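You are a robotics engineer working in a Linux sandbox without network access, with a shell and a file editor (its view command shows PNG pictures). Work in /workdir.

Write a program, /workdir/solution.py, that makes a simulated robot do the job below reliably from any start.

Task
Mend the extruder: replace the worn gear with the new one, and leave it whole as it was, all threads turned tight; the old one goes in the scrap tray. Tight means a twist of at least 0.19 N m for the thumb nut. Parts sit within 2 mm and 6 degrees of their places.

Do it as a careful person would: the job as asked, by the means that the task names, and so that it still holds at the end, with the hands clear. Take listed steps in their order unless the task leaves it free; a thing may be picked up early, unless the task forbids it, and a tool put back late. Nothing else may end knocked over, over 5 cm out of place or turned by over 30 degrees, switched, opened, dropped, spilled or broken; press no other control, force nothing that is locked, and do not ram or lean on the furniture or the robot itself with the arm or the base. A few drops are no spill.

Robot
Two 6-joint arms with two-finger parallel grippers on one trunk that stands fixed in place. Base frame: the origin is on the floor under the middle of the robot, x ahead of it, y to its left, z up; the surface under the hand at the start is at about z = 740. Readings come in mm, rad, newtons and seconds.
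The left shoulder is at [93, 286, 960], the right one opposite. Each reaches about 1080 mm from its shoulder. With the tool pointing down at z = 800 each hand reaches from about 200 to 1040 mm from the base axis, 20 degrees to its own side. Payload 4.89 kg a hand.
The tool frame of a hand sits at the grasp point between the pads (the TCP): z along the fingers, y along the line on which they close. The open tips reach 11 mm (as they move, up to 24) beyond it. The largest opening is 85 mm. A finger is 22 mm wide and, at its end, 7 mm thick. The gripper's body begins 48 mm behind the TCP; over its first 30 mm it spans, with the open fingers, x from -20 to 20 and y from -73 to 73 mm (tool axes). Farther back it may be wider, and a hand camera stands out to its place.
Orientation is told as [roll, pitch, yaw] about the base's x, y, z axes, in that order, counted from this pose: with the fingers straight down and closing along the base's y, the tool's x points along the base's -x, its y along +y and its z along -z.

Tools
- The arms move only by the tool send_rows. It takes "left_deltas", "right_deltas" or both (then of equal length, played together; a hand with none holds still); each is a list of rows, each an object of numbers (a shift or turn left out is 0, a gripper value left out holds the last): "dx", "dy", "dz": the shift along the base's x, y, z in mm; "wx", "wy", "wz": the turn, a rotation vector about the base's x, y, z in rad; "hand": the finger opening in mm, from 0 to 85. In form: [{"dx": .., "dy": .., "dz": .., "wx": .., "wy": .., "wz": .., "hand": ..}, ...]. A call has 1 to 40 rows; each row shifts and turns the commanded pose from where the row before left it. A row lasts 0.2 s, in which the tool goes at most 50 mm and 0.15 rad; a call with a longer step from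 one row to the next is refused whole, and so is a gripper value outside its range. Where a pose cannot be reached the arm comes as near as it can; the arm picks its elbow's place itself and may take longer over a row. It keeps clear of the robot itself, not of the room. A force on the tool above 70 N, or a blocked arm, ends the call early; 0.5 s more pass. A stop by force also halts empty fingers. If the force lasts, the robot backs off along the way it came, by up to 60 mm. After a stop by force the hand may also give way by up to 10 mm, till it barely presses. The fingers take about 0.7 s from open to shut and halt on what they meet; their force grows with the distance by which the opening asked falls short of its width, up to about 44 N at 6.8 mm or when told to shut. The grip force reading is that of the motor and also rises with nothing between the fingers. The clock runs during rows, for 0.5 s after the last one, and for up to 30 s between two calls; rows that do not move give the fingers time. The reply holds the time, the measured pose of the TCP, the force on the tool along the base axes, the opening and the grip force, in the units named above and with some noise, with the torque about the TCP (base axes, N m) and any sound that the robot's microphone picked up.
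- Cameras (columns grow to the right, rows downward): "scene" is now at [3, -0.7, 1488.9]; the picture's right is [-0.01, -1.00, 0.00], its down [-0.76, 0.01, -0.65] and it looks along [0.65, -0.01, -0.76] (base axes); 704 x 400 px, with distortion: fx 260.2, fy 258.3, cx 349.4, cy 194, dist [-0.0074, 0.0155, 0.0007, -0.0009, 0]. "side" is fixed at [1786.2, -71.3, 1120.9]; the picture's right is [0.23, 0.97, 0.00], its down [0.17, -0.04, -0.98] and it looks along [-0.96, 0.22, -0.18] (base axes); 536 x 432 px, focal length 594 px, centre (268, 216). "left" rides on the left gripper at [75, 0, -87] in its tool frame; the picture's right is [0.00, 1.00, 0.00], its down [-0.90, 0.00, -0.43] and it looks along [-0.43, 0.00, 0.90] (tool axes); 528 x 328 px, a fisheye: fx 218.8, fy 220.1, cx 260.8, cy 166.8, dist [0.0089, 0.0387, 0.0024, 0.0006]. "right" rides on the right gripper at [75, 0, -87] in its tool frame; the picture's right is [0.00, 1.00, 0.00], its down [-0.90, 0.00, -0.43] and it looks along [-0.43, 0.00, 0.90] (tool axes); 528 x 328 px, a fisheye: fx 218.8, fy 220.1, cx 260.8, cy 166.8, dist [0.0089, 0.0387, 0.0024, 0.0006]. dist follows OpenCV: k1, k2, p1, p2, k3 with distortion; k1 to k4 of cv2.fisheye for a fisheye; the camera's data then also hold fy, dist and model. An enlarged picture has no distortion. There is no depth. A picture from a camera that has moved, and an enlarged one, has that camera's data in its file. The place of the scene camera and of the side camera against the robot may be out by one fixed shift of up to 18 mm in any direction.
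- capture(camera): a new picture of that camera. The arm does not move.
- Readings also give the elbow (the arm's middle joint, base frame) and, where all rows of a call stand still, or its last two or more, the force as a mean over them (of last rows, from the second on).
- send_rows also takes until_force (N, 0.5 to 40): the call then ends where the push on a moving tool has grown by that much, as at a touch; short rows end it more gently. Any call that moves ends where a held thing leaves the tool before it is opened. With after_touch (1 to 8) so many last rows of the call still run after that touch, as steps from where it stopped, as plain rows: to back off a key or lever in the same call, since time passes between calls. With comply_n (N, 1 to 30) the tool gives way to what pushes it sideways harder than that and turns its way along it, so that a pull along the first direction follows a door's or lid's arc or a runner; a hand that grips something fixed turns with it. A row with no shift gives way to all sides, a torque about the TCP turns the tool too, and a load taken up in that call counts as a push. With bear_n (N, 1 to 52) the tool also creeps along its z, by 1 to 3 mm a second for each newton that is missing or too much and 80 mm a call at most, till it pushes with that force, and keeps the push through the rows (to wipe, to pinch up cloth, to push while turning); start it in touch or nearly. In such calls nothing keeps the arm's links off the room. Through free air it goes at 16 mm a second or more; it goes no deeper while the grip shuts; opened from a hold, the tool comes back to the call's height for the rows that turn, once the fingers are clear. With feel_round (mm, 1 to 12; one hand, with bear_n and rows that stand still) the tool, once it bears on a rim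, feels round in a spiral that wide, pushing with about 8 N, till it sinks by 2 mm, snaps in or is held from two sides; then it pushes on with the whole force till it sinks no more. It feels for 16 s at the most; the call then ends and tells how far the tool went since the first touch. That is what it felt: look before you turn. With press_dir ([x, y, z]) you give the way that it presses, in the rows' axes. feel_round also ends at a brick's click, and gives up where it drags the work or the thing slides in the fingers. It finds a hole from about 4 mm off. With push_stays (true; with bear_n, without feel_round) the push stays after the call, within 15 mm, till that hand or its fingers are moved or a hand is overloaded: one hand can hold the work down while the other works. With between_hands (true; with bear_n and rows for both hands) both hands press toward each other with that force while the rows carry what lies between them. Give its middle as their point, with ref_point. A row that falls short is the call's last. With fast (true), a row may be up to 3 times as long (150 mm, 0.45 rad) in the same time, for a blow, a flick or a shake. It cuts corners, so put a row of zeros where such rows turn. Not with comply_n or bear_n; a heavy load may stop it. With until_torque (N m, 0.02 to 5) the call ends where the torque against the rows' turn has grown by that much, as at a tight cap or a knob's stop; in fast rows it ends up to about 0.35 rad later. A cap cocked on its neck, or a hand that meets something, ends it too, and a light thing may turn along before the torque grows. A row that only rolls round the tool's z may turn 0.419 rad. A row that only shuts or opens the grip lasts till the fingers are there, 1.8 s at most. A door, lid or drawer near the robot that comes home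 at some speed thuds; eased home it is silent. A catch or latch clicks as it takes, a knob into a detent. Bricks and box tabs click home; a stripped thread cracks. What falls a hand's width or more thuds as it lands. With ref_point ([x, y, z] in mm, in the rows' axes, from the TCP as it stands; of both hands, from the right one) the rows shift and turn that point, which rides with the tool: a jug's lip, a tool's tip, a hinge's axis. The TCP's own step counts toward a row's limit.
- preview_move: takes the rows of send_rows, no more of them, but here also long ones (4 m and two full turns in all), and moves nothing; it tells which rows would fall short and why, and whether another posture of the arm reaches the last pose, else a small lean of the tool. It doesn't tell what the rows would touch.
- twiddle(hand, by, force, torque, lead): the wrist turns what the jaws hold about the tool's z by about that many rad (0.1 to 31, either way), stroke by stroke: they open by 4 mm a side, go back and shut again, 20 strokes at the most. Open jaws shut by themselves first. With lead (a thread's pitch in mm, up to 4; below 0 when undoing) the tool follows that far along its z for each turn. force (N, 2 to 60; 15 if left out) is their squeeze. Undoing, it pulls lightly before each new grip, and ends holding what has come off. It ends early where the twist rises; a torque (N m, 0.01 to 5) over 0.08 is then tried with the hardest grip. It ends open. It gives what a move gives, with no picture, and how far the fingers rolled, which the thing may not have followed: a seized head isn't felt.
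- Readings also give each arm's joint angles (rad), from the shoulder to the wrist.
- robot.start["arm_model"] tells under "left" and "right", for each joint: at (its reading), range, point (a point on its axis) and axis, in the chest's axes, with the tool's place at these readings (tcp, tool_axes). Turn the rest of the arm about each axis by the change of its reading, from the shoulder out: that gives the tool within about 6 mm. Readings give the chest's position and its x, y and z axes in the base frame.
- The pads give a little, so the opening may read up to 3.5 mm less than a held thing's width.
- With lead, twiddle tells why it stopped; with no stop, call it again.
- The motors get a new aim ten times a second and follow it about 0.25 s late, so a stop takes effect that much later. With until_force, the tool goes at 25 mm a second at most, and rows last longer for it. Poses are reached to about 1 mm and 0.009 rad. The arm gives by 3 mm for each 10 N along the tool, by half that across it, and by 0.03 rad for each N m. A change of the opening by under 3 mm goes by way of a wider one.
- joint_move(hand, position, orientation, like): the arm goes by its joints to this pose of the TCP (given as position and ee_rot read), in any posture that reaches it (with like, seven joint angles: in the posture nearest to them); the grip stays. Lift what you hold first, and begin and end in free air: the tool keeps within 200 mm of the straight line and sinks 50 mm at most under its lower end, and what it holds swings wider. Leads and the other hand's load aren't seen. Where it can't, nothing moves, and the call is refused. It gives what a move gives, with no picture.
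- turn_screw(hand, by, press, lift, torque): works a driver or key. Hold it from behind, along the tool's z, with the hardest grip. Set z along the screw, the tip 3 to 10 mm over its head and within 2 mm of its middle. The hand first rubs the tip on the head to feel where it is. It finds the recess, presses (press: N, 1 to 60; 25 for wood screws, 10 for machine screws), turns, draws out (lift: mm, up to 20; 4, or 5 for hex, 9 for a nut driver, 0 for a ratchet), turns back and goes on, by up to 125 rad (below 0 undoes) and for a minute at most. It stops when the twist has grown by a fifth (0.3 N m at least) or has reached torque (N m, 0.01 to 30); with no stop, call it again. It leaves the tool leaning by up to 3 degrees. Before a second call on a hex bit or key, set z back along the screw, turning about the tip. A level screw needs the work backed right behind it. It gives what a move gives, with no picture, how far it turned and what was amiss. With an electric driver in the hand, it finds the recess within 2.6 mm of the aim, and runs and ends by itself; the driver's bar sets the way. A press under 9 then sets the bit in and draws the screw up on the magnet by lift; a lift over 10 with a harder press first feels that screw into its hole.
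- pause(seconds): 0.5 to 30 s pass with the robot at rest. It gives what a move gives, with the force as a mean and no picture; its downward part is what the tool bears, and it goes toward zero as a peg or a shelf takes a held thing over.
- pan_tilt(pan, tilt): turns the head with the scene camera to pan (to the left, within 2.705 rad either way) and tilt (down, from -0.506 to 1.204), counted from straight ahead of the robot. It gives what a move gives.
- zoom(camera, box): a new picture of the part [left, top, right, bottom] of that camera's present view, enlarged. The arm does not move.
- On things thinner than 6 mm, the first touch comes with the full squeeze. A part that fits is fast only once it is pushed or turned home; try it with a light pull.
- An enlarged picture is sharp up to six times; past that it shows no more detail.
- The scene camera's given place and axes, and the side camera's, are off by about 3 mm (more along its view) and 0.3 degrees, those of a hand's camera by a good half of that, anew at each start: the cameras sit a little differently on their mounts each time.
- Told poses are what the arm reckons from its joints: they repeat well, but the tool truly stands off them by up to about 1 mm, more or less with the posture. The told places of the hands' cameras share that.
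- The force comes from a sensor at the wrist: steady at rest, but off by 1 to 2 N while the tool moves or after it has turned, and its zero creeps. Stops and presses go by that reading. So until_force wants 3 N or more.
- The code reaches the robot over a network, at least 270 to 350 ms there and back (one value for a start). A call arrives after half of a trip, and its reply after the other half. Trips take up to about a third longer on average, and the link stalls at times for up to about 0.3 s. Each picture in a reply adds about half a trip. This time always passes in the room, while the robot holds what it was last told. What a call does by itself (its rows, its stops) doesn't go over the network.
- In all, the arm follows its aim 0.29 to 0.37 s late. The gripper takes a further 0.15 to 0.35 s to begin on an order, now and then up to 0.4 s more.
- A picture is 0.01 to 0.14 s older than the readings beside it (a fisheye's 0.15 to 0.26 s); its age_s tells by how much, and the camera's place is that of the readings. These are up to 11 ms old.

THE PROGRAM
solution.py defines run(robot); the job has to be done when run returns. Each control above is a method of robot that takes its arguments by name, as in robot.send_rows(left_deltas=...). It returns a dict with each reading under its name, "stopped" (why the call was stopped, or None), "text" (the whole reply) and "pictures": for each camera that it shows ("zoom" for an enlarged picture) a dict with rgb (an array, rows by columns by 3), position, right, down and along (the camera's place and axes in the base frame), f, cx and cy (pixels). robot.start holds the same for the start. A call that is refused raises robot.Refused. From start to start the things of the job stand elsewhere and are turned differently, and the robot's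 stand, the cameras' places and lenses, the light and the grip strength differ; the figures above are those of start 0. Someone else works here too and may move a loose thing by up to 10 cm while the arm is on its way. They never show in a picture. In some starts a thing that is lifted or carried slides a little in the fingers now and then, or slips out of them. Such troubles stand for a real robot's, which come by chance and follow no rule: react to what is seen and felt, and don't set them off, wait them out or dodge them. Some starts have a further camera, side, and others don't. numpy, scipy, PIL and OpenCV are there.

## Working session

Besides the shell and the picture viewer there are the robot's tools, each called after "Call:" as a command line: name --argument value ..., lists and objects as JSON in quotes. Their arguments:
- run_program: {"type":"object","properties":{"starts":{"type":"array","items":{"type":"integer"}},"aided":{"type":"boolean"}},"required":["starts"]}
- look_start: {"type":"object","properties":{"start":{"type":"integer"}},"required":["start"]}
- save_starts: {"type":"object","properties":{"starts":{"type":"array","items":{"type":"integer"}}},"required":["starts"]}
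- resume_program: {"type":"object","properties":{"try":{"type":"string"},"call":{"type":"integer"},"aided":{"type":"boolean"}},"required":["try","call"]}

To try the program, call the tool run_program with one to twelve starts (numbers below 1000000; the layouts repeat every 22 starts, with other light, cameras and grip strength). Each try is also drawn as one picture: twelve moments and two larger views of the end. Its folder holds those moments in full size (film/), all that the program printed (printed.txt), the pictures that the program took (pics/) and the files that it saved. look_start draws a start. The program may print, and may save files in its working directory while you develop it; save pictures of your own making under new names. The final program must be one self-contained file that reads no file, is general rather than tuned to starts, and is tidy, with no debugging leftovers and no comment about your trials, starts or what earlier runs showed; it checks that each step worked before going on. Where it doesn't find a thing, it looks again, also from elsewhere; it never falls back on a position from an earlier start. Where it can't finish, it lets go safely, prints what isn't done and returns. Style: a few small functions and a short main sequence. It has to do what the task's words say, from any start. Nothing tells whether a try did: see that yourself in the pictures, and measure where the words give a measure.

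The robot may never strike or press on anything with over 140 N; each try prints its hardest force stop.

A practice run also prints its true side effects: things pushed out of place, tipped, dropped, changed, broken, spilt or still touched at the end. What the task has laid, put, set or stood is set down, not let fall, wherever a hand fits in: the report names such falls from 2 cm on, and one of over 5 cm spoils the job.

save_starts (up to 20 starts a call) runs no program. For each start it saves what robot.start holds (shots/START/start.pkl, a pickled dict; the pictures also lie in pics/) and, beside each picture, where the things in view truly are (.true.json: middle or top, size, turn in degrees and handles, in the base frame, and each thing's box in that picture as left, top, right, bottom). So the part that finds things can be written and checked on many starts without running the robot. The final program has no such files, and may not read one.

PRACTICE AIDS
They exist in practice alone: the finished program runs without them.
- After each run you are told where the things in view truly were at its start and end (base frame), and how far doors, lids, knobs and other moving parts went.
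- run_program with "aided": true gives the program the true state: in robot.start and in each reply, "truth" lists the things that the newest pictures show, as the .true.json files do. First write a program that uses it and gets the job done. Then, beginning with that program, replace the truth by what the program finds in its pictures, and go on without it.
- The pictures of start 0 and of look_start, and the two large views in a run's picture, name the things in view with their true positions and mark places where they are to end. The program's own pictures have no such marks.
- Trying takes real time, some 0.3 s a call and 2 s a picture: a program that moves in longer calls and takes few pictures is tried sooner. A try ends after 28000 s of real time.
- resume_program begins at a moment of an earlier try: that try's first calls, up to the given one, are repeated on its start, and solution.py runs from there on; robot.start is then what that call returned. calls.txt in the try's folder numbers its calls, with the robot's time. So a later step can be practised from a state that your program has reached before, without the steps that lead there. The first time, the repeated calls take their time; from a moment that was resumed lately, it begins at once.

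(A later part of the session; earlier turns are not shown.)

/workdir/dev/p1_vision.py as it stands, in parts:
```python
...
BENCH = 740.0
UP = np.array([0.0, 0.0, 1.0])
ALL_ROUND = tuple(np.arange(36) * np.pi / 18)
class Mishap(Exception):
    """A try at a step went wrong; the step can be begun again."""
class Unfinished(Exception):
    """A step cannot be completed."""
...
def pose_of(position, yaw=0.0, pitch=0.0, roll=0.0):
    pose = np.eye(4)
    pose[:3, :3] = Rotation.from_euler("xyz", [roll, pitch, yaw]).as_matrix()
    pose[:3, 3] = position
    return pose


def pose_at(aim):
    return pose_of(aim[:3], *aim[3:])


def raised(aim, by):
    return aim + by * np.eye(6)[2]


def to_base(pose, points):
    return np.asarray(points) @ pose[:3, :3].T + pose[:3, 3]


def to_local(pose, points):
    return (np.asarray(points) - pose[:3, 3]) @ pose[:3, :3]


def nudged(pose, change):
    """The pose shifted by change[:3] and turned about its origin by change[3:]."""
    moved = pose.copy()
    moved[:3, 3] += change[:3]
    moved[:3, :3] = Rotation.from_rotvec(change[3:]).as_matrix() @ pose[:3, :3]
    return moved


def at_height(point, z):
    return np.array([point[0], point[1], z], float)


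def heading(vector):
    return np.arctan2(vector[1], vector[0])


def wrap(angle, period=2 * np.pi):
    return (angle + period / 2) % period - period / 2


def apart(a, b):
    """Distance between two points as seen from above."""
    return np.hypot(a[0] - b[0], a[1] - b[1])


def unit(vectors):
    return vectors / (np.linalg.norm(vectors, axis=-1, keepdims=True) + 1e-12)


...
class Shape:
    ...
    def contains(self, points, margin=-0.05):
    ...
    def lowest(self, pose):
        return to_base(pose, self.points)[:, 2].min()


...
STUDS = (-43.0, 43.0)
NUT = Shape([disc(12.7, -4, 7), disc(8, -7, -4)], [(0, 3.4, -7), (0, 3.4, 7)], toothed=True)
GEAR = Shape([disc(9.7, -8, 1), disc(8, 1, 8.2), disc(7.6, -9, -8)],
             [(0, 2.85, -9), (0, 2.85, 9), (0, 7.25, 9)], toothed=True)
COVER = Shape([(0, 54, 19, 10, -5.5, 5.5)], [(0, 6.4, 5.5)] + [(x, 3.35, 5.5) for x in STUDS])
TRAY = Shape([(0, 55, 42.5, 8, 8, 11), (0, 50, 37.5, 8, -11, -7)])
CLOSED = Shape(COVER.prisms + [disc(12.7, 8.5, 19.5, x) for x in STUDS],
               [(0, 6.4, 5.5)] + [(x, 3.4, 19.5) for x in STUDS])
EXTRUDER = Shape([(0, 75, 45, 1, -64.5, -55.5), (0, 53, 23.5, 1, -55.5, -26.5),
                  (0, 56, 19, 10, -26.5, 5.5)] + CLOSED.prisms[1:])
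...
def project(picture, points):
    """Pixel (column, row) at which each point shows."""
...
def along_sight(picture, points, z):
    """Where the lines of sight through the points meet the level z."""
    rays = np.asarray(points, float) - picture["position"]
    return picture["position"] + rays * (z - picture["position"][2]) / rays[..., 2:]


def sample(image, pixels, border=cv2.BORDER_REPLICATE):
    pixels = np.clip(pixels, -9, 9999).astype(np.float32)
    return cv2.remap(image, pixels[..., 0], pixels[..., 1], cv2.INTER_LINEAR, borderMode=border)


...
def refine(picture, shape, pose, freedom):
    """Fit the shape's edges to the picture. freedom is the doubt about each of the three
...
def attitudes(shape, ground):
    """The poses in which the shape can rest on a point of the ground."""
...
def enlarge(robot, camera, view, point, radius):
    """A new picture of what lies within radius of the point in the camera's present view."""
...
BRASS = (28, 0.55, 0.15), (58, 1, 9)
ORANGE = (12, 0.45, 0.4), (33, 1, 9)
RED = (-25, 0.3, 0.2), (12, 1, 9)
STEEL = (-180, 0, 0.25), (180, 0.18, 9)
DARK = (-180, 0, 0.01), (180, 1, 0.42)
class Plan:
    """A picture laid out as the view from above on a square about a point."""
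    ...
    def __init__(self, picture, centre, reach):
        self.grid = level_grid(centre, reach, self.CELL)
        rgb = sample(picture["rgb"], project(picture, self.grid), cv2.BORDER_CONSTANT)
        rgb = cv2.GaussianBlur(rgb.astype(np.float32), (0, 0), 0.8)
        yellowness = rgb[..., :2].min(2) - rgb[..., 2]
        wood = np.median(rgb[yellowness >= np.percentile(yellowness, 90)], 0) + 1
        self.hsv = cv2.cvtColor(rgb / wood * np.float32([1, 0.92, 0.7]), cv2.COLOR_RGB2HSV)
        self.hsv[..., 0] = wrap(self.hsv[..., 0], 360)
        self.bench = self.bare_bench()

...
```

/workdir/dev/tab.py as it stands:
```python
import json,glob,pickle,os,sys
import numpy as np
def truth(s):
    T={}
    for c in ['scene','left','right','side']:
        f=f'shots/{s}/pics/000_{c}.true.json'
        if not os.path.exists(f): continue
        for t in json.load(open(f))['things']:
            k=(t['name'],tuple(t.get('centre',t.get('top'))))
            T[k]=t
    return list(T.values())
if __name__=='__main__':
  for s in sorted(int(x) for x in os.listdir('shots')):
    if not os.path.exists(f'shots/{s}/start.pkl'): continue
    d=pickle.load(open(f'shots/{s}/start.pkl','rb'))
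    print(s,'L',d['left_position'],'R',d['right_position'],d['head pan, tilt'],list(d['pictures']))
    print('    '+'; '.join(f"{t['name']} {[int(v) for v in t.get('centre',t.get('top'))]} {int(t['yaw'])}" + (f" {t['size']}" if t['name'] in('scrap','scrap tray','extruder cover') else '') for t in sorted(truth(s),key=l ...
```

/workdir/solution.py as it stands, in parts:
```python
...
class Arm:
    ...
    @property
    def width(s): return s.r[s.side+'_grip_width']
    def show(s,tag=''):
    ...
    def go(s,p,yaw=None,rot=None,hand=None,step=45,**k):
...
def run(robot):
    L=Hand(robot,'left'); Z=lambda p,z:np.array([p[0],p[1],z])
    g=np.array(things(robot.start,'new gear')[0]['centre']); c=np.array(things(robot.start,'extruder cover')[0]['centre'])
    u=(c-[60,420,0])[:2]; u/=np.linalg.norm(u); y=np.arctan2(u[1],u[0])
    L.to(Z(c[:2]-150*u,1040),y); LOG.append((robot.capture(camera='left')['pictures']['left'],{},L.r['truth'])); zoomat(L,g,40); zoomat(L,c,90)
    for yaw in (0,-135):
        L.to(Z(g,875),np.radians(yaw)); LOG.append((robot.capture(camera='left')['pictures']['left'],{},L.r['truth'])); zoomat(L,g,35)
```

View /workdir/pics/a.png

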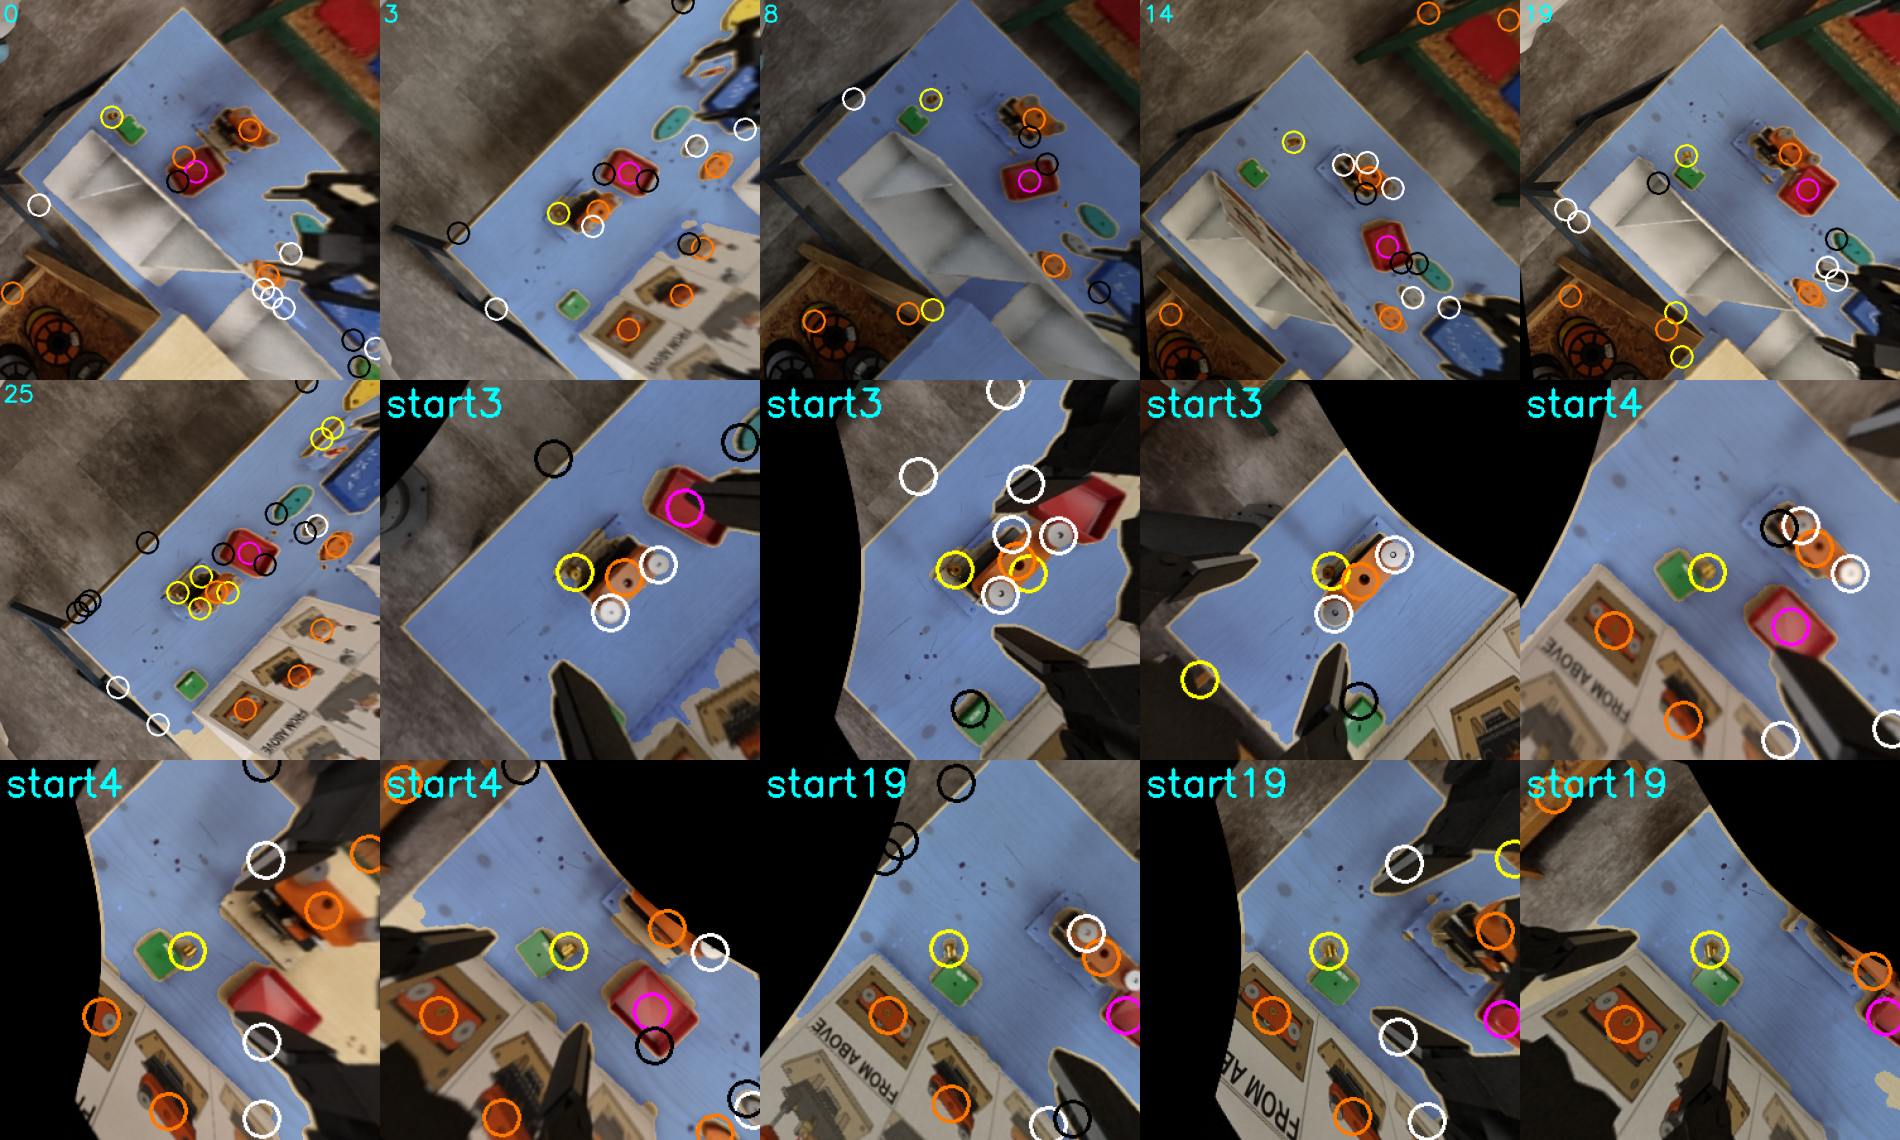

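```bash
cd /workdir; python - <<'E'
s=open('dev/p1_vision.py').read()
s=s.replace('''        yellowness = rgb[..., :2].min(2) - rgb[..., 2]
        wood = np.median(rgb[yellowness >= np.percentile(yellowness, 90)], 0) + 1
''','''        blueness = rgb[..., 2] / (rgb[..., :2].min(2) + 1)
        paleness = rgb[..., 1] * (blueness > 0.55) * (blueness < 0.94)
        wood = np.median(rgb[paleness >= 0.85 * np.percentile(paleness, 97)], 0) + 1
''')
open('dev/p1_vision.py','w').write(s)
E
python /tmp/c.py | cut -c1-90 | paste - - | expand -t 80
cat > dev/p2_hand.py <<'E'


# ---------------------------------------------------------------- the hand

TRAVEL = BENCH + 128
LEANS = (0.0, -0.12, -0.24, -0.36, -0.5)
ROW_KEYS = ("dx", "dy", "dz", "wx", "wy", "wz")


def rows_between(start, end, step):
    """Rows that lead from one aim to another. An upright hand that only rolls does so faster."""
    change, turn = end - start, 0.145
    if abs(change[3]) > 0.3 and apart(start, end) < 3 and np.abs([start[4:], end[4:]]).max() < 0.02:
        centred = np.r_[end[:2], start[2:4], end[4:]]
        if not np.allclose(centred, start):
            return rows_between(start, centred, step) + rows_between(centred, end, step)
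        turn = 0.41
    count = int(max(np.linalg.norm(change[:3]) / step, np.abs(change[3:]).sum() / turn)) + 1
    turns = Rotation.from_euler("ZYX", np.linspace(start[3:], end[3:], count + 1))
    return [dict(zip(ROW_KEYS, np.r_[change[:3] / count, rotation].round(6).tolist()))
            for rotation in (turns[1:] * turns[:-1].inv()).as_rotvec()]


def hand_points(opening):
    """Points on the finger tips (the first twelve), fingers, camera and wrist."""
    gap = opening / 2
    rings = [(11, gap, -23), (11, gap + 7, -23), (11, gap + 12, 0), (18, gap + 25, 25),
             (20, 60, 48), (37, 70, 78), (45, 45, 150), (60, 60, 242)]
    points = [(x * i, y * j, z) for x, y, z in rings for i in (-1, 0, 1) for j in (-1, 1)]
    return np.array(points + [(x, y, 65) for x in (-60, -80, -100) for y in (-25, 0, 25)])


class Hand:
    """One arm with its gripper and camera."""

    def __init__(self, robot, side):
        self.robot, self.side = robot, side
        self.sign = 1 if side == "left" else -1
        self.reply = robot.start
        self.base = np.add(robot.start["chest position"], robot.start["arm_model"][side]["point"][0])
        self.aim = self.measured()
        self.start_pose = self.pose
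        self.camera_error = np.zeros(3)
        self.load = None

    def read(self, name):
        return np.array(self.reply[f"{self.side}_{name}"], float)

    def measured(self):
        aim = np.r_[self.read("position"), self.read("ee_rot")[::-1]]
        aim[3] = self.wound(aim, aim[3])
        return aim

    @property
    def pose(self):
        return pose_at(self.measured())

    def bearing(self, point):
        """The heading of the arm when its wrist is over the point."""
        return heading(point[:3] - self.base) + self.sign * np.arcsin(134 / apart(point, self.base))

    def wound(self, point, yaw):
        return self.bearing(point) + wrap(yaw - self.bearing(point))

    def reaches(self, aim):
        """Whether the arm is long enough, its wrist in range and its forearm off the bench."""
        pose = pose_at(aim)
        wrist = to_base(pose, 242 * UP)
        across = pose_of(wrist, self.bearing(wrist))[:3, 1]
        link = unit(np.cross(across, pose[:3, 2]))
        forearm_end = wrist - 100 * link + self.sign * 134 * across
        twist = heading(link @ pose[:3, :3])
        return (np.linalg.norm(forearm_end - self.base) < 815.5 and abs(twist) < 2.95
                and forearm_end[2] > BENCH + 110)

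    def effort(self, aim):
        return 0.1 * abs(aim[3] - self.bearing(aim)) + 2 * abs(aim[4])

    def overhead(self, aim):
        """The aim at travelling height or above, drawn in as far as the arm needs."""
        aim = raised(aim, max(TRAVEL - aim[2], 0))
        while not self.reaches(aim) and apart(aim, self.base) > 800:
            aim[:2] += 3 * unit(self.base[:2] - aim[:2])
        return aim

    def move(self, *aims, opening=None, step=45, tied=False, **options):
        """Set the fingers, then go through the aims. Returns whether a touch ended the move.
        A hand that is tied to something fixed stands off its aim, so its pose is no guide."""
        rows = [] if opening is None else [{"hand": float(opening)}]
        for number, aim in enumerate(aims):
            rows += [{}, {}] * (number > 0) + rows_between(self.aim, aim, step)
            self.aim = aim.copy()
        for first in range(0, len(rows), 40):
            self.reply = self.robot.send_rows(**{f"{self.side}_deltas": rows[first:first + 40]},
                                              **options)
            if self.reply["stopped"]:
                break
        stopped = self.reply["stopped"]
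        error = self.measured() - self.aim
        if stopped or not tied:
            sure = bool(stopped) | (np.abs(error) > [0.85] * 3 + [0.012] * 3)
            self.aim += np.where(sure, 1, 0.35) * error
        if stopped and "until_force" not in options:
            raise Mishap(stopped)
        return bool(stopped)

    def travel(self, aim):
        """Go to the aim, over the top of everything on the bench."""
        if apart(aim, self.aim) < 8 and np.abs(aim - self.aim)[3:].max() < 0.1:
            way = [aim]
        else:
            way = [raised(self.aim, 25)] if self.aim[2] < TRAVEL - 25 else []
            way += [self.overhead(self.aim), self.overhead(aim), aim]
        starts = [self.aim] + way
        self.move(*[stop for start, stop in zip(starts, way[:-1])
                    if min(np.abs(stop - start).max(), np.abs(stop - aim).max()) > 1], aim)

    def hover(self, point, twist=0.0, height=TRAVEL):
        """Go over the point, leaning no more than needed."""
        aims = [np.r_[point[:2], height, self.bearing(point) + twist, lean, 0] for lean in LEANS]
        self.travel(self.overhead(next(filter(self.reaches, aims), aims[-1 if twist == 0 else 0])))

    def retire(self):
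        """Go up and out to the arm's own side."""
        rest = at_height(self.base + [420, 0, 0], 1100)
        high = self.overhead(raised(self.aim, rest[2] - self.aim[2]))
        self.move(self.overhead(self.aim), high, np.r_[rest, 0, 0, 0])

    def corrected(self, picture):
        return dict(picture, position=picture["position"] - self.pose[:3, :3] @ self.camera_error)

    def capture(self):
        return self.corrected(self.robot.capture(camera=self.side)["pictures"][self.side])

    def look(self, point, radius):
        first = self.robot.start["pictures"][self.side]
        change = self.pose @ np.linalg.inv(self.start_pose)
        view = dict(first, position=to_base(change, first["position"]),
                    **{axis: change[:3, :3] @ first[axis] for axis in ("right", "down", "along")})
        return self.corrected(enlarge(self.robot, self.side, view, point, radius))

    def torque(self):
        self.reply = self.robot.pause(seconds=0.6)
        return self.read("moment")[2]
E
```

```text
0 316/0.2 266/0.3 7/0.8 | 10/0.8 | 384/0.7 185/0.5 4/0.7                        1 410/0.3 401/0.3 5/1.0 186/0.4 | 20/1.0 | 383/0.8 7/0.7
2 4/1.0 | 19/1.0 | 391/0.8 8/0.7                                                3 352/0.1 406/0.4 15/0.5 | 25/0.9 | 324/0.2 324/0.2 308/0.5 16/0.6 349/1.0
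4 7/0.7 | 20/0.9 | 391/0.8 11/0.7                                               5 8/1.0 | 20/0.9 | 574/0.3 389/1.0 14/0.8
6 9/0.7 | 20/1.0 | 376/1.0 171/0.6 9/0.8                                        7 14/1.0 | 26/0.9 | 387/0.7 15/0.7
8 514/0.2 21/1.0 | 40/1.0 | 601/0.1 401/0.6 149/0.6 29/0.7                      9 447/1.0 16/1.0 164/0.3 | 21/1.0 | 372/1.0 9/0.7
10 15/1.0 171/0.4 | 24/1.0 | 358/0.5 14/0.7                                     11 574/0.3 548/0.4 500/0.4 7/1.0 | 19/0.9 | 383/0.5 8/0.7
12 348/0.4 12/1.0 185/0.1 235/0.4 183/0.3 | 26/1.0 | 355/0.5 14/0.7             13 5/1.0 | 14/1.0 | 586/0.2 12/0.7
14 226/0.5 13/1.0 | 8/0.9 | 381/1.0 15/0.7                                      15 392/0.3 369/0.3 361/0.3 248/0.2 14/0.8 | 11/0.9 | 369/0.8 11/0.7
16 13/1.0 | 24/1.0 | 392/0.4 15/0.7                                             17 11/0.9 243/0.3 | 23/0.8 | 569/0.1 365/0.7 16/0.6
18 446/0.5 6/0.9 | 12/1.0 | 382/1.0 11/0.7                                      19 543/0.2 14/0.8 | 33/0.8 | 575/0.2 396/0.8 30/0.5
20 4/1.0 | 8/1.0 | 369/0.5 9/0.7                                                21 14/1.0 | 25/0.8 | 575/0.2 13/0.6
22 632/0.7 6/0.8 | 17/0.9 | 388/1.0 11/0.7                                      23 17/1.0 | 29/0.9 | 372/0.9 18/0.7
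24 498/0.3 13/1.0 167/0.4 | 24/0.8 | 377/0.4 212/0.6 16/0.6                     25 84/0.4 11/0.5 144/0.5 87/0.3 412/0.4 446/0.4 470/0.4 | 24/1.0 | 13/0.6 349/1.0
26 386/0.4 12/0.7 159/0.4 140/0.4 192/0.5 | 24/1.0 | 396/0.6 17/0.7             27 366/0.6 18/1.0 156/0.3 | 30/1.0 | 380/0.9 17/0.7
28 526/0.3 475/0.6 11/0.7 328/0.4 | 17/1.0 | 350/0.7 8/0.7                      29 6/1.0 | 16/1.0 | 379/0.9 7/0.7
30 546/0.5 245/0.3 302/0.4 14/1.0 | 29/1.0 | 392/0.5 18/0.7                     32 470/0.5 447/0.1 12/1.0 137/0.2 | 25/1.0 | 380/0.9 12/0.8
34 11/1.0 183/0.4 | 26/1.0 | 386/1.0 15/0.7                                     35 12/1.0 | 19/1.0 | 398/0.7 17/0.7
36 8/1.0 | 15/0.9 | 382/1.0 12/0.7                                              37 15/0.8 | 25/0.8 | 373/0.9 170/0.6 15/0.7
38 584/0.3 590/0.7 562/0.3 215/0.4 16/1.0 | 31/1.0 | 397/0.9 23/0.7             39 265/0.3 7/0.9 | 13/0.9 | 10/0.7
```

```bash
cd /workdir; cat > dev/p3_job.py <<'E'


# ---------------------------------------------------------------- finding things

GOOD_MATCH = 0.56
LOOSE = (3, 3, 6, 0.05, 0.05, 0.2)
RESTING = (3, 3, 1e-3, 1e-5, 1e-5, 0.2)


@dataclass(eq=False)
class Part:
    name: str
    shape: Shape
    colour: tuple
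    width: float = 0.0          # between the fingers
    depth: float = 0.0          # of the finger tips below its top
    turns: tuple = ALL_ROUND    # of the hand against the seat, where the fingers have room
    seat: np.ndarray = None     # its pose in the extruder
    pose: np.ndarray = None     # where it was last seen or left
    tight: bool = False

    def over_seat(self, within=4.0):
        return self.seat is not None and apart(self.pose[:, 3], self.seat[:, 3]) < within

    def seated(self):
        return self.over_seat(1.5) and abs(self.pose[2, 3] - self.seat[2, 3]) < 1 and self.upright()

    def upright(self):
        return self.pose[2, 2] > 0.7

    def lying(self):
        return abs(self.pose[2, 2]) <= 0.7


class Job:
    """The working hand and what is known of the things on the bench."""

    def __init__(self, robot):
        self.robot = robot
        self.hand = self.extruder = self.overview = None
        across = (-np.pi / 2, np.pi / 2)
        self.nuts = [Part(f"{which} thumb nut", NUT, STEEL, 25.8, 11) for which in ("near", "far")]
        self.cover = Part("cover", COVER, ORANGE, 38, 9.5, (0, np.pi))
        self.worn_gear = Part("worn gear", GEAR, DARK, 16, 6.5, across)
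        self.new_gear = Part("new gear", GEAR, BRASS, 16, 6.5, across)
        self.tray = Part("scrap tray", TRAY, RED)
        self.parts = [*self.nuts, self.cover, self.worn_gear, self.new_gear]


def find_extruder(job):
    """Look about with the head for the orange cover with its two nuts."""
    level = BENCH - EXTRUDER.foot
    for pan in (0.0, 0.5, -0.5):
        job.robot.pan_tilt(pan=pan, tilt=0.75)
        view = job.robot.capture(camera="scene")["pictures"]["scene"]
        patches = Plan(view, [700, 0, level], 550).patches(ORANGE, COVER.area)
        fits = [match(enlarge(job.robot, "scene", view, place, 100), CLOSED,
                      attitudes(CLOSED, place + CLOSED.foot * UP), 30, RESTING)
                for place, bench in sorted(patches, key=lambda patch: -patch[1])[:5] if bench > 0.25]
        for pose, quality in sorted(fits, key=lambda fit: -fit[1])[:1]:
            if quality > GOOD_MATCH:
                job.extruder, job.overview = pose, view
                return
    raise Unfinished("the extruder was not found")


def choose_hand(job):
    """The left hand works if it reaches the extruder; the other one gets out of the way."""
    hands = [Hand(job.robot, "left"), Hand(job.robot, "right")]
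    middle = job.extruder[:3, 3]
    if not hands[0].reaches(np.r_[middle + 40 * UP, hands[0].bearing(middle), 0, 0]):
        hands.reverse()
    job.hand = hands[0]
    hands[1].retire()


def measure(hand, shape, pose, reach, freedom, turns=(0,)):
    """Look closely at a fixed thing, again if need be, and return its pose."""
    for _ in range(3):
        picture = hand.look(pose[:3, 3], shape.radius + reach)
        poses = [nudged(pose, [0, 0, 0, 0, 0, turn]) for turn in turns]
        found, quality = match(picture, shape, poses, reach, freedom)
        if quality > GOOD_MATCH:
            return found
        hand.hover(hand.aim, 0.7 * (hand.aim[3] - hand.bearing(hand.aim)) + 0.4)
    raise Unfinished("the hand's camera does not make out the extruder")


def measure_seats(job, reach):
    """Measure the closed extruder from above, and note where each part belongs."""
    job.hand.hover(job.extruder[:3, 3], height=TRAVEL + reach)
    pose = measure(job.hand, CLOSED, job.extruder, reach, RESTING, np.arange(-4, 5) * 0.04)
    if pose[:3, 0] @ (pose[:3, 3] - job.hand.base) < 0:
        pose = pose @ pose_of([0, 0, 0], np.pi)
    job.extruder = pose
    places = [(x, 0, 12.5) for x in STUDS] + [(0, 0, 0), (0, 0, -17.5), (0, 0, -17.5)]
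    for part, place in zip(job.parts, places):
        part.seat = part.pose = pose @ pose_of(place)
    job.new_gear.pose = None


def calibrate_camera(job):
    """Look at one nut from several sides: what turns with the hand is the camera's error."""
    hand, seat = job.hand, job.nuts[0].seat
    terms, sightings = [], []
    for twist in (-2.1, 2.1, 0.0):
        hand.hover(seat[:3, 3], twist)
        sightings.append(measure(hand, NUT, seat, 12, LOOSE)[:3, 3] - seat[:3, 3])
        terms.append(np.c_[hand.pose[:3, :3], np.eye(3, 2)])
    hand.camera_error = np.linalg.lstsq(np.vstack(terms), np.hstack(sightings), rcond=None)[0][:3]


def levels_under(job, part, point):
    """The heights of the surfaces on which the part could rest at a point."""
    spot = to_local(job.extruder, point)
    levels = [job.extruder[2, 3] + top for x, half_x, half_y, _, _, top in EXTRUDER.prisms[:3]
              if abs(spot[0] - x) < half_x and abs(spot[1]) < half_y] or [BENCH]
    if part is job.tray:
        return [BENCH]
    if job.tray.pose is not None and in_tray(job, point):
        return [BENCH + 4]
    if apart(point, part.seat[:, 3]) < 6:
        levels.append(part.seat[2, 3] + part.shape.foot)
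    return levels


def in_tray(job, point):
    return (np.abs(to_local(job.tray.pose, point)) < [48, 36, 12]).all()


def recognise(job, part, ground, reach):
    """Look for the part within reach of a point of the ground. Notes its pose if it is there."""
    shape = part.shape
    picture = job.hand.look(ground - shape.foot * UP, shape.radius + reach)
    others = [z for z in levels_under(job, part, ground) if abs(z - ground[2]) > 3]
    for z in [ground[2]] + others:
        poses = attitudes(shape, along_sight(picture, ground, z))
        pose, quality = match(picture, shape, poses, reach, LOOSE)
        if quality > GOOD_MATCH and is_itself(job, part, picture, pose):
            pose = settled(job, part, picture, pose)
            if not shape.round and part.pose is not None and pose[:3, 0] @ part.pose[:3, 0] < 0:
                pose = pose @ pose_of([0, 0, 0], np.pi)
            part.pose = pose
            return True
    return False


def is_itself(job, part, picture, pose):
    """Tell the part from its twin: the gears by their colour, the nuts by their places."""
    if part.shape is GEAR:
        rgb = sample(picture["rgb"], project(picture, to_base(pose, 0.8 * GEAR.points))[None])[0]
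        return (np.percentile(rgb[:, 1] - 1.0 * rgb[:, 2], 80) > 35) == (part is job.new_gear)
    return all(apart(pose[:, 3], other.pose[:, 3]) > 10
               for other in job.parts if other is not part and other.shape is part.shape)


def settled(job, part, picture, pose):
    """A part that seems to rest squarely on a known surface is fitted again as doing so."""
    shape, axis = part.shape, pose[:3, 2]
    tilt = np.arccos(np.clip(axis[2], -1, 1))
    square = tilt - wrap(tilt, np.pi / 2)
    resting = pose_of(pose[:3, 3], heading(axis if square else pose[:3, 0]), square)
    gap = min((shape.lowest(resting) - z for z in levels_under(job, part, pose[:3, 3])), key=abs)
    if abs(gap) > 0.035 * np.linalg.norm(pose[:3, 3] - picture["position"]) or abs(tilt - square) > 0.15:
        return pose
    resting[:3, 3] = along_sight(picture, pose[:3, 3], pose[2, 3] - gap)
    return refine(picture, shape, resting, RESTING)[0]


def ground_of(part):
    return at_height(part.pose[:, 3], part.shape.lowest(part.pose))


def search_pictures(job, part):
    """Pictures of the bench from more and more places."""
    hand, middle = job.hand, job.extruder[:3, 3]
    yield job.overview if part.pose is None else hand.capture()
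    for twist in (0.0, 2.2, -2.2):
        hand.hover(middle + 130 * unit(hand.base - middle), twist, BENCH + 290)
        yield hand.capture()
    hand.retire()
    yield job.robot.capture(camera="scene")["pictures"]["scene"]


def likely_places(job, part):
    """Points of the ground where the part may be: where it was, then where its colour shows."""
    middle = at_height(job.extruder[:, 3], BENCH + 1.3 * part.shape.top)
    last = middle if part.pose is None else ground_of(part)
    if part.pose is not None:
        yield last
    for picture in search_pictures(job, part):
        patches = [(apart(place, last) / 400 - bench, *place[:2])
                   for place, bench in Plan(picture, middle, 460).patches(part.colour, part.shape.area)
                   if apart(place, middle) < (430 if bench > 0.4 else 120)]
        for _, x, y in sorted(patches)[:3]:
            yield np.array([x, y, BENCH])
        if part.pose is not None:
            yield last


def locate(job, part):
    """Bring the hand over the part, wherever it now is, and measure how it lies."""
    hand, visited = job.hand, []
    for ground in likely_places(job, part):
        visits = sum(apart(ground, place) < 20 for place in visited)
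        visited.append(ground)
        if visits < 3:
            if visits or apart(hand.aim, ground) > 25 or abs(hand.aim[4]) > 0.55:
                hand.hover(ground, (0.0, 1.5, -1.5)[visits])
            elif hand.aim[2] < TRAVEL - 5:
                hand.travel(hand.overhead(hand.aim))
            if recognise(job, part, ground, 45 if part is job.tray else 32):
                return
    raise Unfinished(f"the {part.name} was not found")


def clear_spot(job, picture, near, room):
    """A point of bare bench near the given one, with up to that much room around it."""
    plan = Plan(picture, at_height(near, BENCH), 350)
    free = plan.bench * ~EXTRUDER.contains(to_local(job.extruder, plan.grid + UP), 10)
    rooms = cv2.distanceTransform(free, cv2.DIST_L2, 5) * plan.CELL
    away, out = (np.linalg.norm((plan.grid - point)[..., :2], axis=2) for point in (near, job.hand.base))
    best = (np.minimum(rooms, room) - 0.15 * away - np.maximum(np.abs(out - 650) - 190, 0)).argmax()
    if rooms.flat[best] < 0.65 * room:
        raise Mishap("no clear spot shows on the bench")
    return plan.grid.reshape(-1, 3)[best]


# ---------------------------------------------------------------- handling things

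CLEAR = 20.0
PITCH = 1.0
THREAD_TURNS = 6
TIGHT = 0.19


def easiest(job, aims, cost=lambda aim: 0, usable=lambda aim: True):
    """The cheapest of the aims that the hand can reach and rise from."""
    hand = job.hand
    for aim in sorted(aims, key=lambda aim: hand.effort(aim) + cost(aim)):
        if hand.reaches(aim) and hand.reaches(raised(aim, CLEAR)) and usable(aim):
            return aim
    raise Mishap("it is out of reach")


def crowding(job, aim, opening, plan=None):
    """How near the hand comes to the extruder, and to anything else that the plan shows."""
    points = to_base(pose_at(aim), hand_points(opening))
    local = to_local(job.extruder, points)
    cost = sum(EXTRUDER.contains(local, margin).sum() / (1 + margin) for margin in (0, 3, 9))
    if plan is not None:
        taken = plan.taken(points)
        cost += 3 * taken[:12].mean() + taken[12:].mean()
    return cost


def placing_aims(hand, load, place, yaws):
    """The aims at which a load held in that pose stands upright with its middle at the place."""
    axis = load[:3, 2]
    lean = [-np.arcsin(axis[0]), np.arctan2(axis[1], axis[2])]
    return [np.r_[place - to_base(pose_of([0, 0, 0], yaw, *lean), load[:3, 3]),
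                  hand.wound(place, yaw), lean] for yaw in yaws]


def seating_aims(hand, part, load):
    yaw = heading(part.seat[:, 0]) - (0 if part.shape.round else heading(load[:, 0]))
    turns = part.turns if part.shape.round else [0]
    aims = placing_aims(hand, load, part.seat[:3, 3], yaw + np.array(turns))
    aims = [aim for aim in aims if hand.reaches(aim) and hand.reaches(raised(aim, CLEAR))]
    return aims if len(aims) > len(turns) / 4 else []


def grip_aim(hand, part, yaw, lean, shift):
    """Where the hand grips the part, whose middle then lies that far along the hand's x."""
    middle = part.pose[:3, 3]
    tips = middle[2] + (-5 if part.lying() else part.shape.top - part.depth)
    if not part.shape.round:
        yaw += wrap(heading(part.pose[:, 0]) - yaw, np.pi)
    return np.r_[to_base(pose_of(middle, yaw), [-shift, 0, 0])[:2],
                 tips + 23.5 * np.cos(lean) + 11 * abs(np.sin(lean)), hand.wound(middle, yaw), lean, 0]


def grip_choices(part):
    """The yaws, leans and shifts that suit the way the part lies."""
    if part.lying():
        return heading(-part.pose[:, 2]) + np.array([0, -0.25, 0.25]), LEANS[:3], [13 + part.shape.foot]
    if not part.upright():
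        return ALL_ROUND, [-0.45], [0]
    if part.over_seat():
        return heading(part.seat[:, 0]) + np.array(part.turns), LEANS, [0]
    if part.shape.round:
        return ALL_ROUND, LEANS, [0, -4, 4]
    return heading(part.pose[:, 0]) + np.array([0, np.pi]), LEANS, [0]


def choose_grip(job, part, opening):
    """The yaw, lean and shift with most room from which the part can also go to its seat."""
    hand = job.hand
    plan = None if part.over_seat() else Plan(hand.capture(), ground_of(part) + 5 * UP, 200)
    yaws, leans, shifts = grip_choices(part)

    def cost(grip):
        aim = grip_aim(hand, part, *grip)
        awkward = 0.08 * abs(grip[2] - 7 * abs(grip[1])) + part.lying() * 9 * abs(grip[0] - yaws[0])
        return hand.effort(aim) + awkward + (crowding(job, aim, opening, plan) if plan else 0)

    for grip in sorted(product(yaws, leans, shifts), key=cost):
        aim = grip_aim(hand, part, *grip)
        if hand.reaches(aim) and hand.reaches(raised(aim, CLEAR)):
            if not part.upright() or seating_aims(hand, part, np.linalg.inv(pose_at(aim)) @ part.pose):
                return grip
    raise Mishap("it is out of reach")


def squeeze(hand, width, by=8.0, tied=False):
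    hand.move(opening=width - by, tied=tied)
    if abs(hand.read("grip_width") - width) > 2.5:
        raise Mishap("the fingers did not close on it")


def grasp(job, part):
    """Grip the part, after a last look from just above it."""
    hand = job.hand
    width = part.width if part.upright() else 2 * part.shape.radius
    opening = width + (9 if part.lying() else 13)
    grip = choose_grip(job, part, opening)
    before, in_place = part.pose, part.seated()
    hand.move(opening=opening)
    hand.travel(raised(grip_aim(hand, part, *grip), CLEAR + 5 * part.lying()))
    if not recognise(job, part, ground_of(part), 8) or part.pose[:3, 2] @ before[:3, 2] < 0.95:
        raise Mishap("it is no longer where it was")
    if in_place and part.seated():
        part.seat = nudged(part.seat, np.r_[part.pose[:3, 3] - part.seat[:3, 3], 0, 0, 0])
    aim = grip_aim(hand, part, *grip)
    if apart(aim, hand.aim) > 0.4:
        hand.move(raised(aim, hand.aim[2] - aim[2]))
    if hand.move(aim, step=3, until_force=6):
        if hand.aim[2] > aim[2] + 3:
            raise Mishap("the fingers met something beside it")
        hand.move(raised(hand.aim, 1))
    squeeze(hand, width, tied=part.over_seat())
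    hand.load = np.linalg.inv(hand.pose) @ part.pose
    hand.load[1, 3] = 0


def release(hand, part):
    """Let go of the part and rise from it."""
    part.pose, hand.load = hand.pose @ hand.load, None
    hand.move(opening=hand.read("grip_width") + 12)
    hand.move(raised(hand.aim, CLEAR), step=10)


def check_load(hand, part):
    """Look at the held part, and note how it now sits in the fingers."""
    expected = hand.pose @ hand.load
    picture = hand.look(expected[:3, 3], part.shape.radius + 8)
    pose, quality = match(picture, part.shape, [expected], 6, RESTING)
    if quality < GOOD_MATCH or apart(pose[:, 3], expected[:, 3]) > 4:
        raise Mishap("it has slid in the fingers")
    hand.load = np.linalg.inv(hand.pose) @ pose


def set_down(job, part, aim):
    """Lower the held part from above the aim until it rests, and let go."""
    hand = job.hand
    hand.travel(raised(aim, 14))
    if not hand.move(raised(aim, -12), step=2, until_force=4):
        raise Mishap("nothing bears it there")
    release(hand, part)


def free_place(job, room):
    """Go to the emptiest part of the bench and pick a spot that is bare now."""
    yard = clear_spot(job, job.overview, job.extruder[:3, 3], 90)
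    job.hand.hover(yard + 60 * unit(at_height(yard - job.hand.base, 0)), height=TRAVEL + 20)
    return clear_spot(job, job.hand.capture(), yard, room)


def park(job, part):
    """Stand the held part on a clear spot of the bench."""
    hand = job.hand
    place = free_place(job, part.shape.radius + 30) - part.shape.foot * UP
    aims = placing_aims(hand, hand.load, place, ALL_ROUND)
    set_down(job, part, easiest(job, aims, lambda aim: crowding(job, aim, part.width + 12)))


def tip_up(job, part):
    """Set the held part down with the hand leaning far over, so that it makes a quarter turn."""
    hand, lean = job.hand, 1.0
    place = free_place(job, 55)
    height = BENCH - part.shape.lowest(pose_of([0, 0, 0], 0, lean) @ hand.load)
    aims = [np.r_[place[:2], height, hand.wound(place, yaw), lean, 0] for yaw in ALL_ROUND]
    set_down(job, part, easiest(job, aims, lambda aim: crowding(job, aim, 40)
                                - apart(to_base(pose_at(aim), 242 * UP), job.extruder[:, 3]) / 100))


def insert(job, part, above=0.0):
    """Lower the held part over its studs or shaft, to at most that far above its seat."""
    hand = job.hand
    hand.travel(raised(easiest(job, seating_aims(hand, part, hand.load)), CLEAR + 6 * (part.shape is GEAR)))
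    check_load(hand, part)
    aim = easiest(job, seating_aims(hand, part, hand.load))
    hand.move(raised(aim, hand.aim[2] - aim[2]))
    hand.move(raised(aim, -2), step=2, until_force=5)
    if hand.aim[2] > aim[2] + above + 2.5:
        hand.feel_in()
    if hand.aim[2] > aim[2] + above + 2.5:
        raise Mishap("it does not go down into its place")
    return aim


def spin(hand, nut, seated, turns, force):
    """Turn the gripped nut along its thread, stroke by stroke; turns over 0 undo it. seated is
    the hand's aim with the nut right down."""
    def aim_at(yaw, lift):
        return np.r_[raised(seated, np.clip(lift, 0.3, PITCH * THREAD_TURNS + 0.3))[:3], yaw, seated[4:]]

    yaws = hand.bearing(seated) + np.sign(turns) * np.linspace(-2.9, 2.9, 59)
    yaws = [yaw for yaw in yaws if hand.reaches(raised(aim_at(yaw, 0), 10))]
    yaw, lift, left = hand.aim[3], hand.aim[2] - seated[2], 2 * np.pi * turns
    while abs(left) > 0.05:
        if np.sign(turns) * (yaws[-1] - yaw) < 0.1:
            yaw = yaws[0]
            hand.move(aim_at(yaw, lift), opening=nut.width + 9)
        squeeze(hand, nut.width, force, tied=True)
        stroke = min(yaws[-1] - yaw, left, key=abs)
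        yaw, lift, left = yaw + stroke, lift + PITCH * stroke / (2 * np.pi), left - stroke
        hand.move(aim_at(yaw, lift), tied=True)


def unscrew(hand, nut):
    """Turn the gripped nut until a light pull lifts it."""
    lift = nut.pose[2, 3] - nut.seat[2, 3]
    seated = raised(hand.aim, -lift)
    for turns in (max(THREAD_TURNS + 0.3 - lift / PITCH, 1), 1, 1, 1):
        spin(hand, nut, seated, turns, 8)
        aim = hand.aim.copy()
        if not hand.move(raised(aim, 4), step=1, tied=True, until_force=5):
            return
        hand.move(aim, tied=True)
    raise Mishap("it does not come off its stud")


def wrench(hand, nut, seated):
    """Turn the nut on in small steps with the hardest grip. Returns the twist that it bore."""
    aim = np.r_[seated[:3], hand.bearing(seated) + 0.5, seated[4:]]
    hand.move(aim, opening=nut.width + 9)
    idle = bearing = hand.torque()
    squeeze(hand, nut.width, 12, tied=True)
    for _ in range(10):
        aim[3] -= 0.1
        hand.move(aim, tied=True)
        bearing = hand.read("moment")[2]
        if abs(bearing - idle) > TIGHT + 0.07:
            break
    bearing = hand.torque()
    hand.move(opening=nut.width + 9)
    return abs(bearing - hand.torque())


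def screw_on(hand, nut, seated):
    """Run the gripped nut down with a light grip, then turn it tight."""
    turns = (hand.aim[2] - seated[2]) / PITCH + 0.8
    for _ in range(4):
        spin(hand, nut, seated, -turns, 3.3)
        twist = wrench(hand, nut, seated)
        nut.tight = twist > TIGHT + 0.03
        if nut.tight:
            return
        turns = 1.5 if twist < 0.08 else 0
    raise Mishap("it does not turn tight")


# ---------------------------------------------------------------- the steps

def take_off(job, part):
    """Take a nut or the cover off the extruder and put it aside. Returns whether that is done."""
    if not EXTRUDER.contains(to_local(job.extruder, at_height(part.pose[:, 3], BENCH + 20)), 15):
        return True
    grasp(job, part)
    if part.shape is NUT and part.over_seat():
        unscrew(job.hand, part)
    (park if part.upright() else tip_up)(job, part)
    return False


def scrap(job, part):
    """Put the part into the scrap tray. Returns whether it is there."""
    hand = job.hand
    if not part.over_seat():
        locate(job, job.tray)
        if in_tray(job, part.pose[:3, 3]):
            return True
        locate(job, part)
    grasp(job, part)
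    locate(job, job.tray)
    middle = job.tray.pose[:3, 3]
    aims = []
    for twist, lean in [(0, lean) for lean in LEANS] + [(2.8, 0.75), (2.8, 0.95)]:
        held = pose_of([0, 0, 0], hand.bearing(middle) + twist, lean) @ hand.load
        aims.append(np.r_[middle[:2] - held[:2, 3], BENCH + 4 - part.shape.lowest(held),
                          hand.bearing(middle) + twist, lean, 0])
    aim = easiest(job, aims, lambda aim: crowding(job, aim, part.width + 12))
    hand.travel(raised(aim, 40))
    if not recognise(job, job.tray, ground_of(job.tray), 10) or apart(job.tray.pose[:, 3], middle) > 12:
        raise Mishap("the tray is no longer where it was")
    set_down(job, part, aim)
    return False


def put_on(job, part):
    """Bring the part to its seat; a nut is screwed tight. Returns whether that is done."""
    hand, is_nut = job.hand, part.shape is NUT
    if part.seated() and part.tight == is_nut:
        return True
    grasp(job, part)
    if not part.upright():
        tip_up(job, part)
        return False
    if is_nut and part.over_seat():
        screw_on(hand, part, easiest(job, seating_aims(hand, part, hand.load)))
    elif is_nut:
        screw_on(hand, part, insert(job, part, PITCH * THREAD_TURNS))
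    else:
        insert(job, part)
    release(hand, part)
    return False


def free_hand(job, part):
    """After a mishap: leave a nut on its thread, set down whatever else is held, and rise."""
    hand = job.hand
    hand.move(opening=hand.opening)
    if hand.load is not None:
        part.pose = hand.pose @ hand.load
        threaded = part.shape is NUT and part.over_seat() and part.pose[2, 3] < part.seat[2, 3] + 9
        if threaded or hand.read("grip_width") < hand.opening + 2:
            release(hand, part)
        else:
            (park if hand.load[2, 2] > 0.7 else tip_up)(job, part)
    hand.travel(hand.overhead(hand.aim))


def see_to(job, step, part):
    """Look at the part and work on it, until the step reports that it is done."""
    for _ in range(9):
        try:
            try:
                locate(job, part)
                if step(job, part):
                    return
            except (Mishap, job.robot.Refused) as mishap:
                print(f"{part.name}: {mishap}")
                free_hand(job, part)
        except Mishap as mishap:
            print(f"{part.name}: {mishap}")
            free_hand(job, part)
    raise Unfinished("it went wrong too often")


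def run(robot):
    job = Job(robot)
    near_nut, far_nut, cover, worn_gear, new_gear = job.parts
    steps = [(take_off, near_nut), (take_off, far_nut), (take_off, cover), (scrap, worn_gear),
             (put_on, new_gear), (put_on, cover), (put_on, far_nut), (put_on, near_nut),
             (scrap, worn_gear)]
    try:
        find_extruder(job)
        choose_hand(job)
        measure_seats(job, 40)
        calibrate_camera(job)
        measure_seats(job, 8)
        while steps:
            see_to(job, *steps[0])
            steps.pop(0)
        print("The extruder is mended.")
    except (Unfinished, Mishap, robot.Refused) as reason:
        undone = ", ".join(f"{step.__name__.replace('_', ' ')} the {part.name}" for step, part in steps)
        print(f"Stopped, because {reason}. Not done: {undone}.")
    if job.hand:
        job.hand.retire()
E
python - <<'E'
s=open('/workdir/dev/p2_hand.py').read()
s=s.replace('''        self.load = None

''','''        self.opening = 85.0
        self.load = None

''')
s=s.replace('''        rows = [] if opening is None else [{"hand": float(opening)}]
''','''        rows = []
        if opening is not None:
            self.opening = float(min(opening, 85))
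            rows.append({"hand": self.opening})
''')
s+='''
    def feel_in(self):
        """Feel round for the pin or hole under the held part, and press the part down."""
        self.reply = self.robot.send_rows(**{f"{self.side}_deltas": [{}] * 3}, bear_n=10, feel_round=4)
        self.aim = self.measured()
'''
open('/workdir/dev/p2_hand.py','w').write(s)
E
cat > dev/harness.py <<'E'


# ================================================================ DEV HARNESS (not for the final file)
import pickle as _pk, traceback as _tb, json as _js
np.set_printoptions(precision=2, suppress=True, linewidth=200)
_S = dict(t=0.0, n=0, truth=None, job=None, robot=None)
_LOG, _M, _PL = [], [], []
def _log(*a): _LOG.append('%7.1f ' % _S['t'] + ' '.join(str(x) for x in a))
_print = print
def print(*a):
    _log('PRINT', *a); _print('%.0f' % _S['t'], *a)
def _d(p): return '%s tilt %.1f/%.0f yaw %.1f' % (p[:3, 3], np.degrees(np.arccos(np.clip(p[2, 2], -1, 1))), np.degrees(heading(p[:3, 2])), np.degrees(heading(p[:3, 0])))
def _sn(shape): return [k for k, v in globals().items() if v is shape][0]
def _near(p):
    T = [t for t in (_S['truth'] or []) if 'centre' in t and t['name'] in ('thumb nut', 'new gear', 'worn gear', 'extruder cover', 'scrap tray')]
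    if not T: return ''
    t = min(T, key=lambda t: np.linalg.norm(np.array(t['centre']) - p))
    return 'TRUE %s %s yaw %s tilt %s' % (t['name'], t['centre'], t['yaw'], t.get('tilt'))
def _pack(pic):
    p = {k: v for k, v in pic.items() if k not in ('rgb', 'shades')}
    p['jpg'] = cv2.imencode('.jpg', pic['rgb'], [cv2.IMWRITE_JPEG_QUALITY, 96])[1].tobytes()
    return p
class _Spy:
    def __init__(s, robot): s._r = robot; s.start = robot.start; s.Refused = robot.Refused
    def __getattr__(s, name):
        def call(**k):
            r = getattr(s._r, name)(**k); _S['n'] += 1
            _S['t'] = r.get('time', _S['t'])
            if r.get('truth'): _S['truth'] = r['truth']
            h = 'right' if 'right_deltas' in k else 'left' if 'left_deltas' in k or not _S['job'].hand else _S['job'].hand.side
            rows = k.get(h + '_deltas', [])
            o = ' '.join('%s=%s' % (a, b) for a, b in k.items() if 'deltas' not in a)
            if name in ('send_rows', 'pause'):
                x = [l for l in r['text'].split('\n') if not l.startswith(('left', 'right', 'chest', 'head', 'time')) and l.strip() and l.strip() != (r['stopped'] or '').strip()]
                _log('  #%d' % _S['n'], 'n%d' % len(rows), ('h%.1f' % rows[0]['hand']) if rows and 'hand' in rows[0] else '', o, r[h + '_position'], r[h + '_ee_rot'], 'F', r[h + '_force'], 'Mz', r[h + '_moment'][2], 'w', r[h + '_grip_width'], 'g', r[h + '_grasp_force'], 'STOP ' + r['stopped'][:110] if r['stopped'] else '', '| ' + ' | '.join(x)[:300] if x else '')
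            else: _log('  #%d' % _S['n'], name, o)
            return r
        return call
def _wrap(name):
    f = globals()[name]
    def g(*a, **k):
        _log('>', name, *[x.name for x in a if isinstance(x, Part)], *[x.__name__ for x in a if callable(x)])
        r = f(*a, **k)
        if r is not None: _log('<', name, np.array(r) if isinstance(r, tuple) else r)
        if name == 'recognise' and r: _log('  POSE', a[1].name, _d(a[1].pose), 'seat', None if a[1].seat is None else a[1].pose[:3, 3] - a[1].seat[:3, 3], _near(a[1].pose[:3, 3]))
        if name in ('grasp', 'check_load'): _log('  LOAD', a[1].name, _d(_S['job'].hand.load))
        if name == 'calibrate_camera': _log('  CAM', a[0].hand.camera_error)
        return r
    g.__name__ = name; globals()[name] = g
for _n in 'find_extruder measure_seats calibrate_camera recognise locate clear_spot choose_grip grasp release check_load set_down park tip_up insert spin unscrew wrench screw_on free_hand see_to'.split():
    if _n in globals(): _wrap(_n)
_match = match
def match(picture, shape, poses, reach, freedom):
    pose, q = _match(picture, shape, poses, reach, freedom)
    _log('  M%d' % len(_M), _sn(shape), 'q %.2f' % q, _d(pose), _near(pose[:3, 3]))
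    h = _S['job'].hand
    _M.append(dict(pic=_pack(picture), shape=_sn(shape), poses=poses, reach=reach, freedom=freedom, pose=pose, q=q, t=_S['t'], truth=_S['truth'], hand=h and h.pose, load=h and h.load, by=_tb.extract_stack()[-2].name))
    return pose, q
_plan_init = Plan.__init__
def _pi(s, picture, centre, reach):
    _plan_init(s, picture, centre, reach); _log('  P%d' % len(_PL)); _PL.append(dict(pic=_pack(picture), centre=centre, reach=reach, t=_S['t']))
Plan.__init__ = _pi
_job_init = Job.__init__
def _ji(s, robot): _job_init(s, robot); _S['job'] = s
Job.__init__ = _ji
_run = run
def run(robot):
    try: _run(_Spy(robot))
    except Exception: print(_tb.format_exc()[-900:])
    finally:
        open('log.txt', 'w').write('\n'.join(_LOG) + '\n'); _pk.dump((_M, _PL), open('log.pkl', 'wb'))
E
cat > dev/build.sh <<'E'
#!/bin/bash
cd /workdir
cat dev/p1_vision.py dev/p2_hand.py dev/p3_job.py > dev/sol.py
if [ "$1" = final ]; then cp dev/sol.py solution.py; else cat dev/sol.py dev/harness.py $1 > solution.py; fi
python -c "import solution" && wc -l dev/sol.py
E
chmod +x dev/build.sh; dev/build.sh; grep -n "feel_round\|bear" -r runs/00[4-9]*/printed.txt runs/01*/printed.txt | head -5 | cut -c1-400; cat runs/010_start1/calls.txt | grep -n "bear" | head -3 | cut -c1-250
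```

```text
1095 dev/sol.py
runs/010_start1/printed.txt:23:bear e=[ 0.2  0.1 -5.9] t 269.1 [830.7, 39.0, 802.1] [0.002, 0.0, -2.349] F [-4.6, 1.8, 14.3] Mz 0.01 w 5.6 g 0.4 
runs/010_start1/printed.txt:41:bear e=[0.1 0.  0. ] t 292.7 [830.2, 38.6, 821.7] [0.002, 0.0, -0.791] F [-2.6, 1.3, 14.2] Mz -0.01 w 38.0 g 43.8 
```

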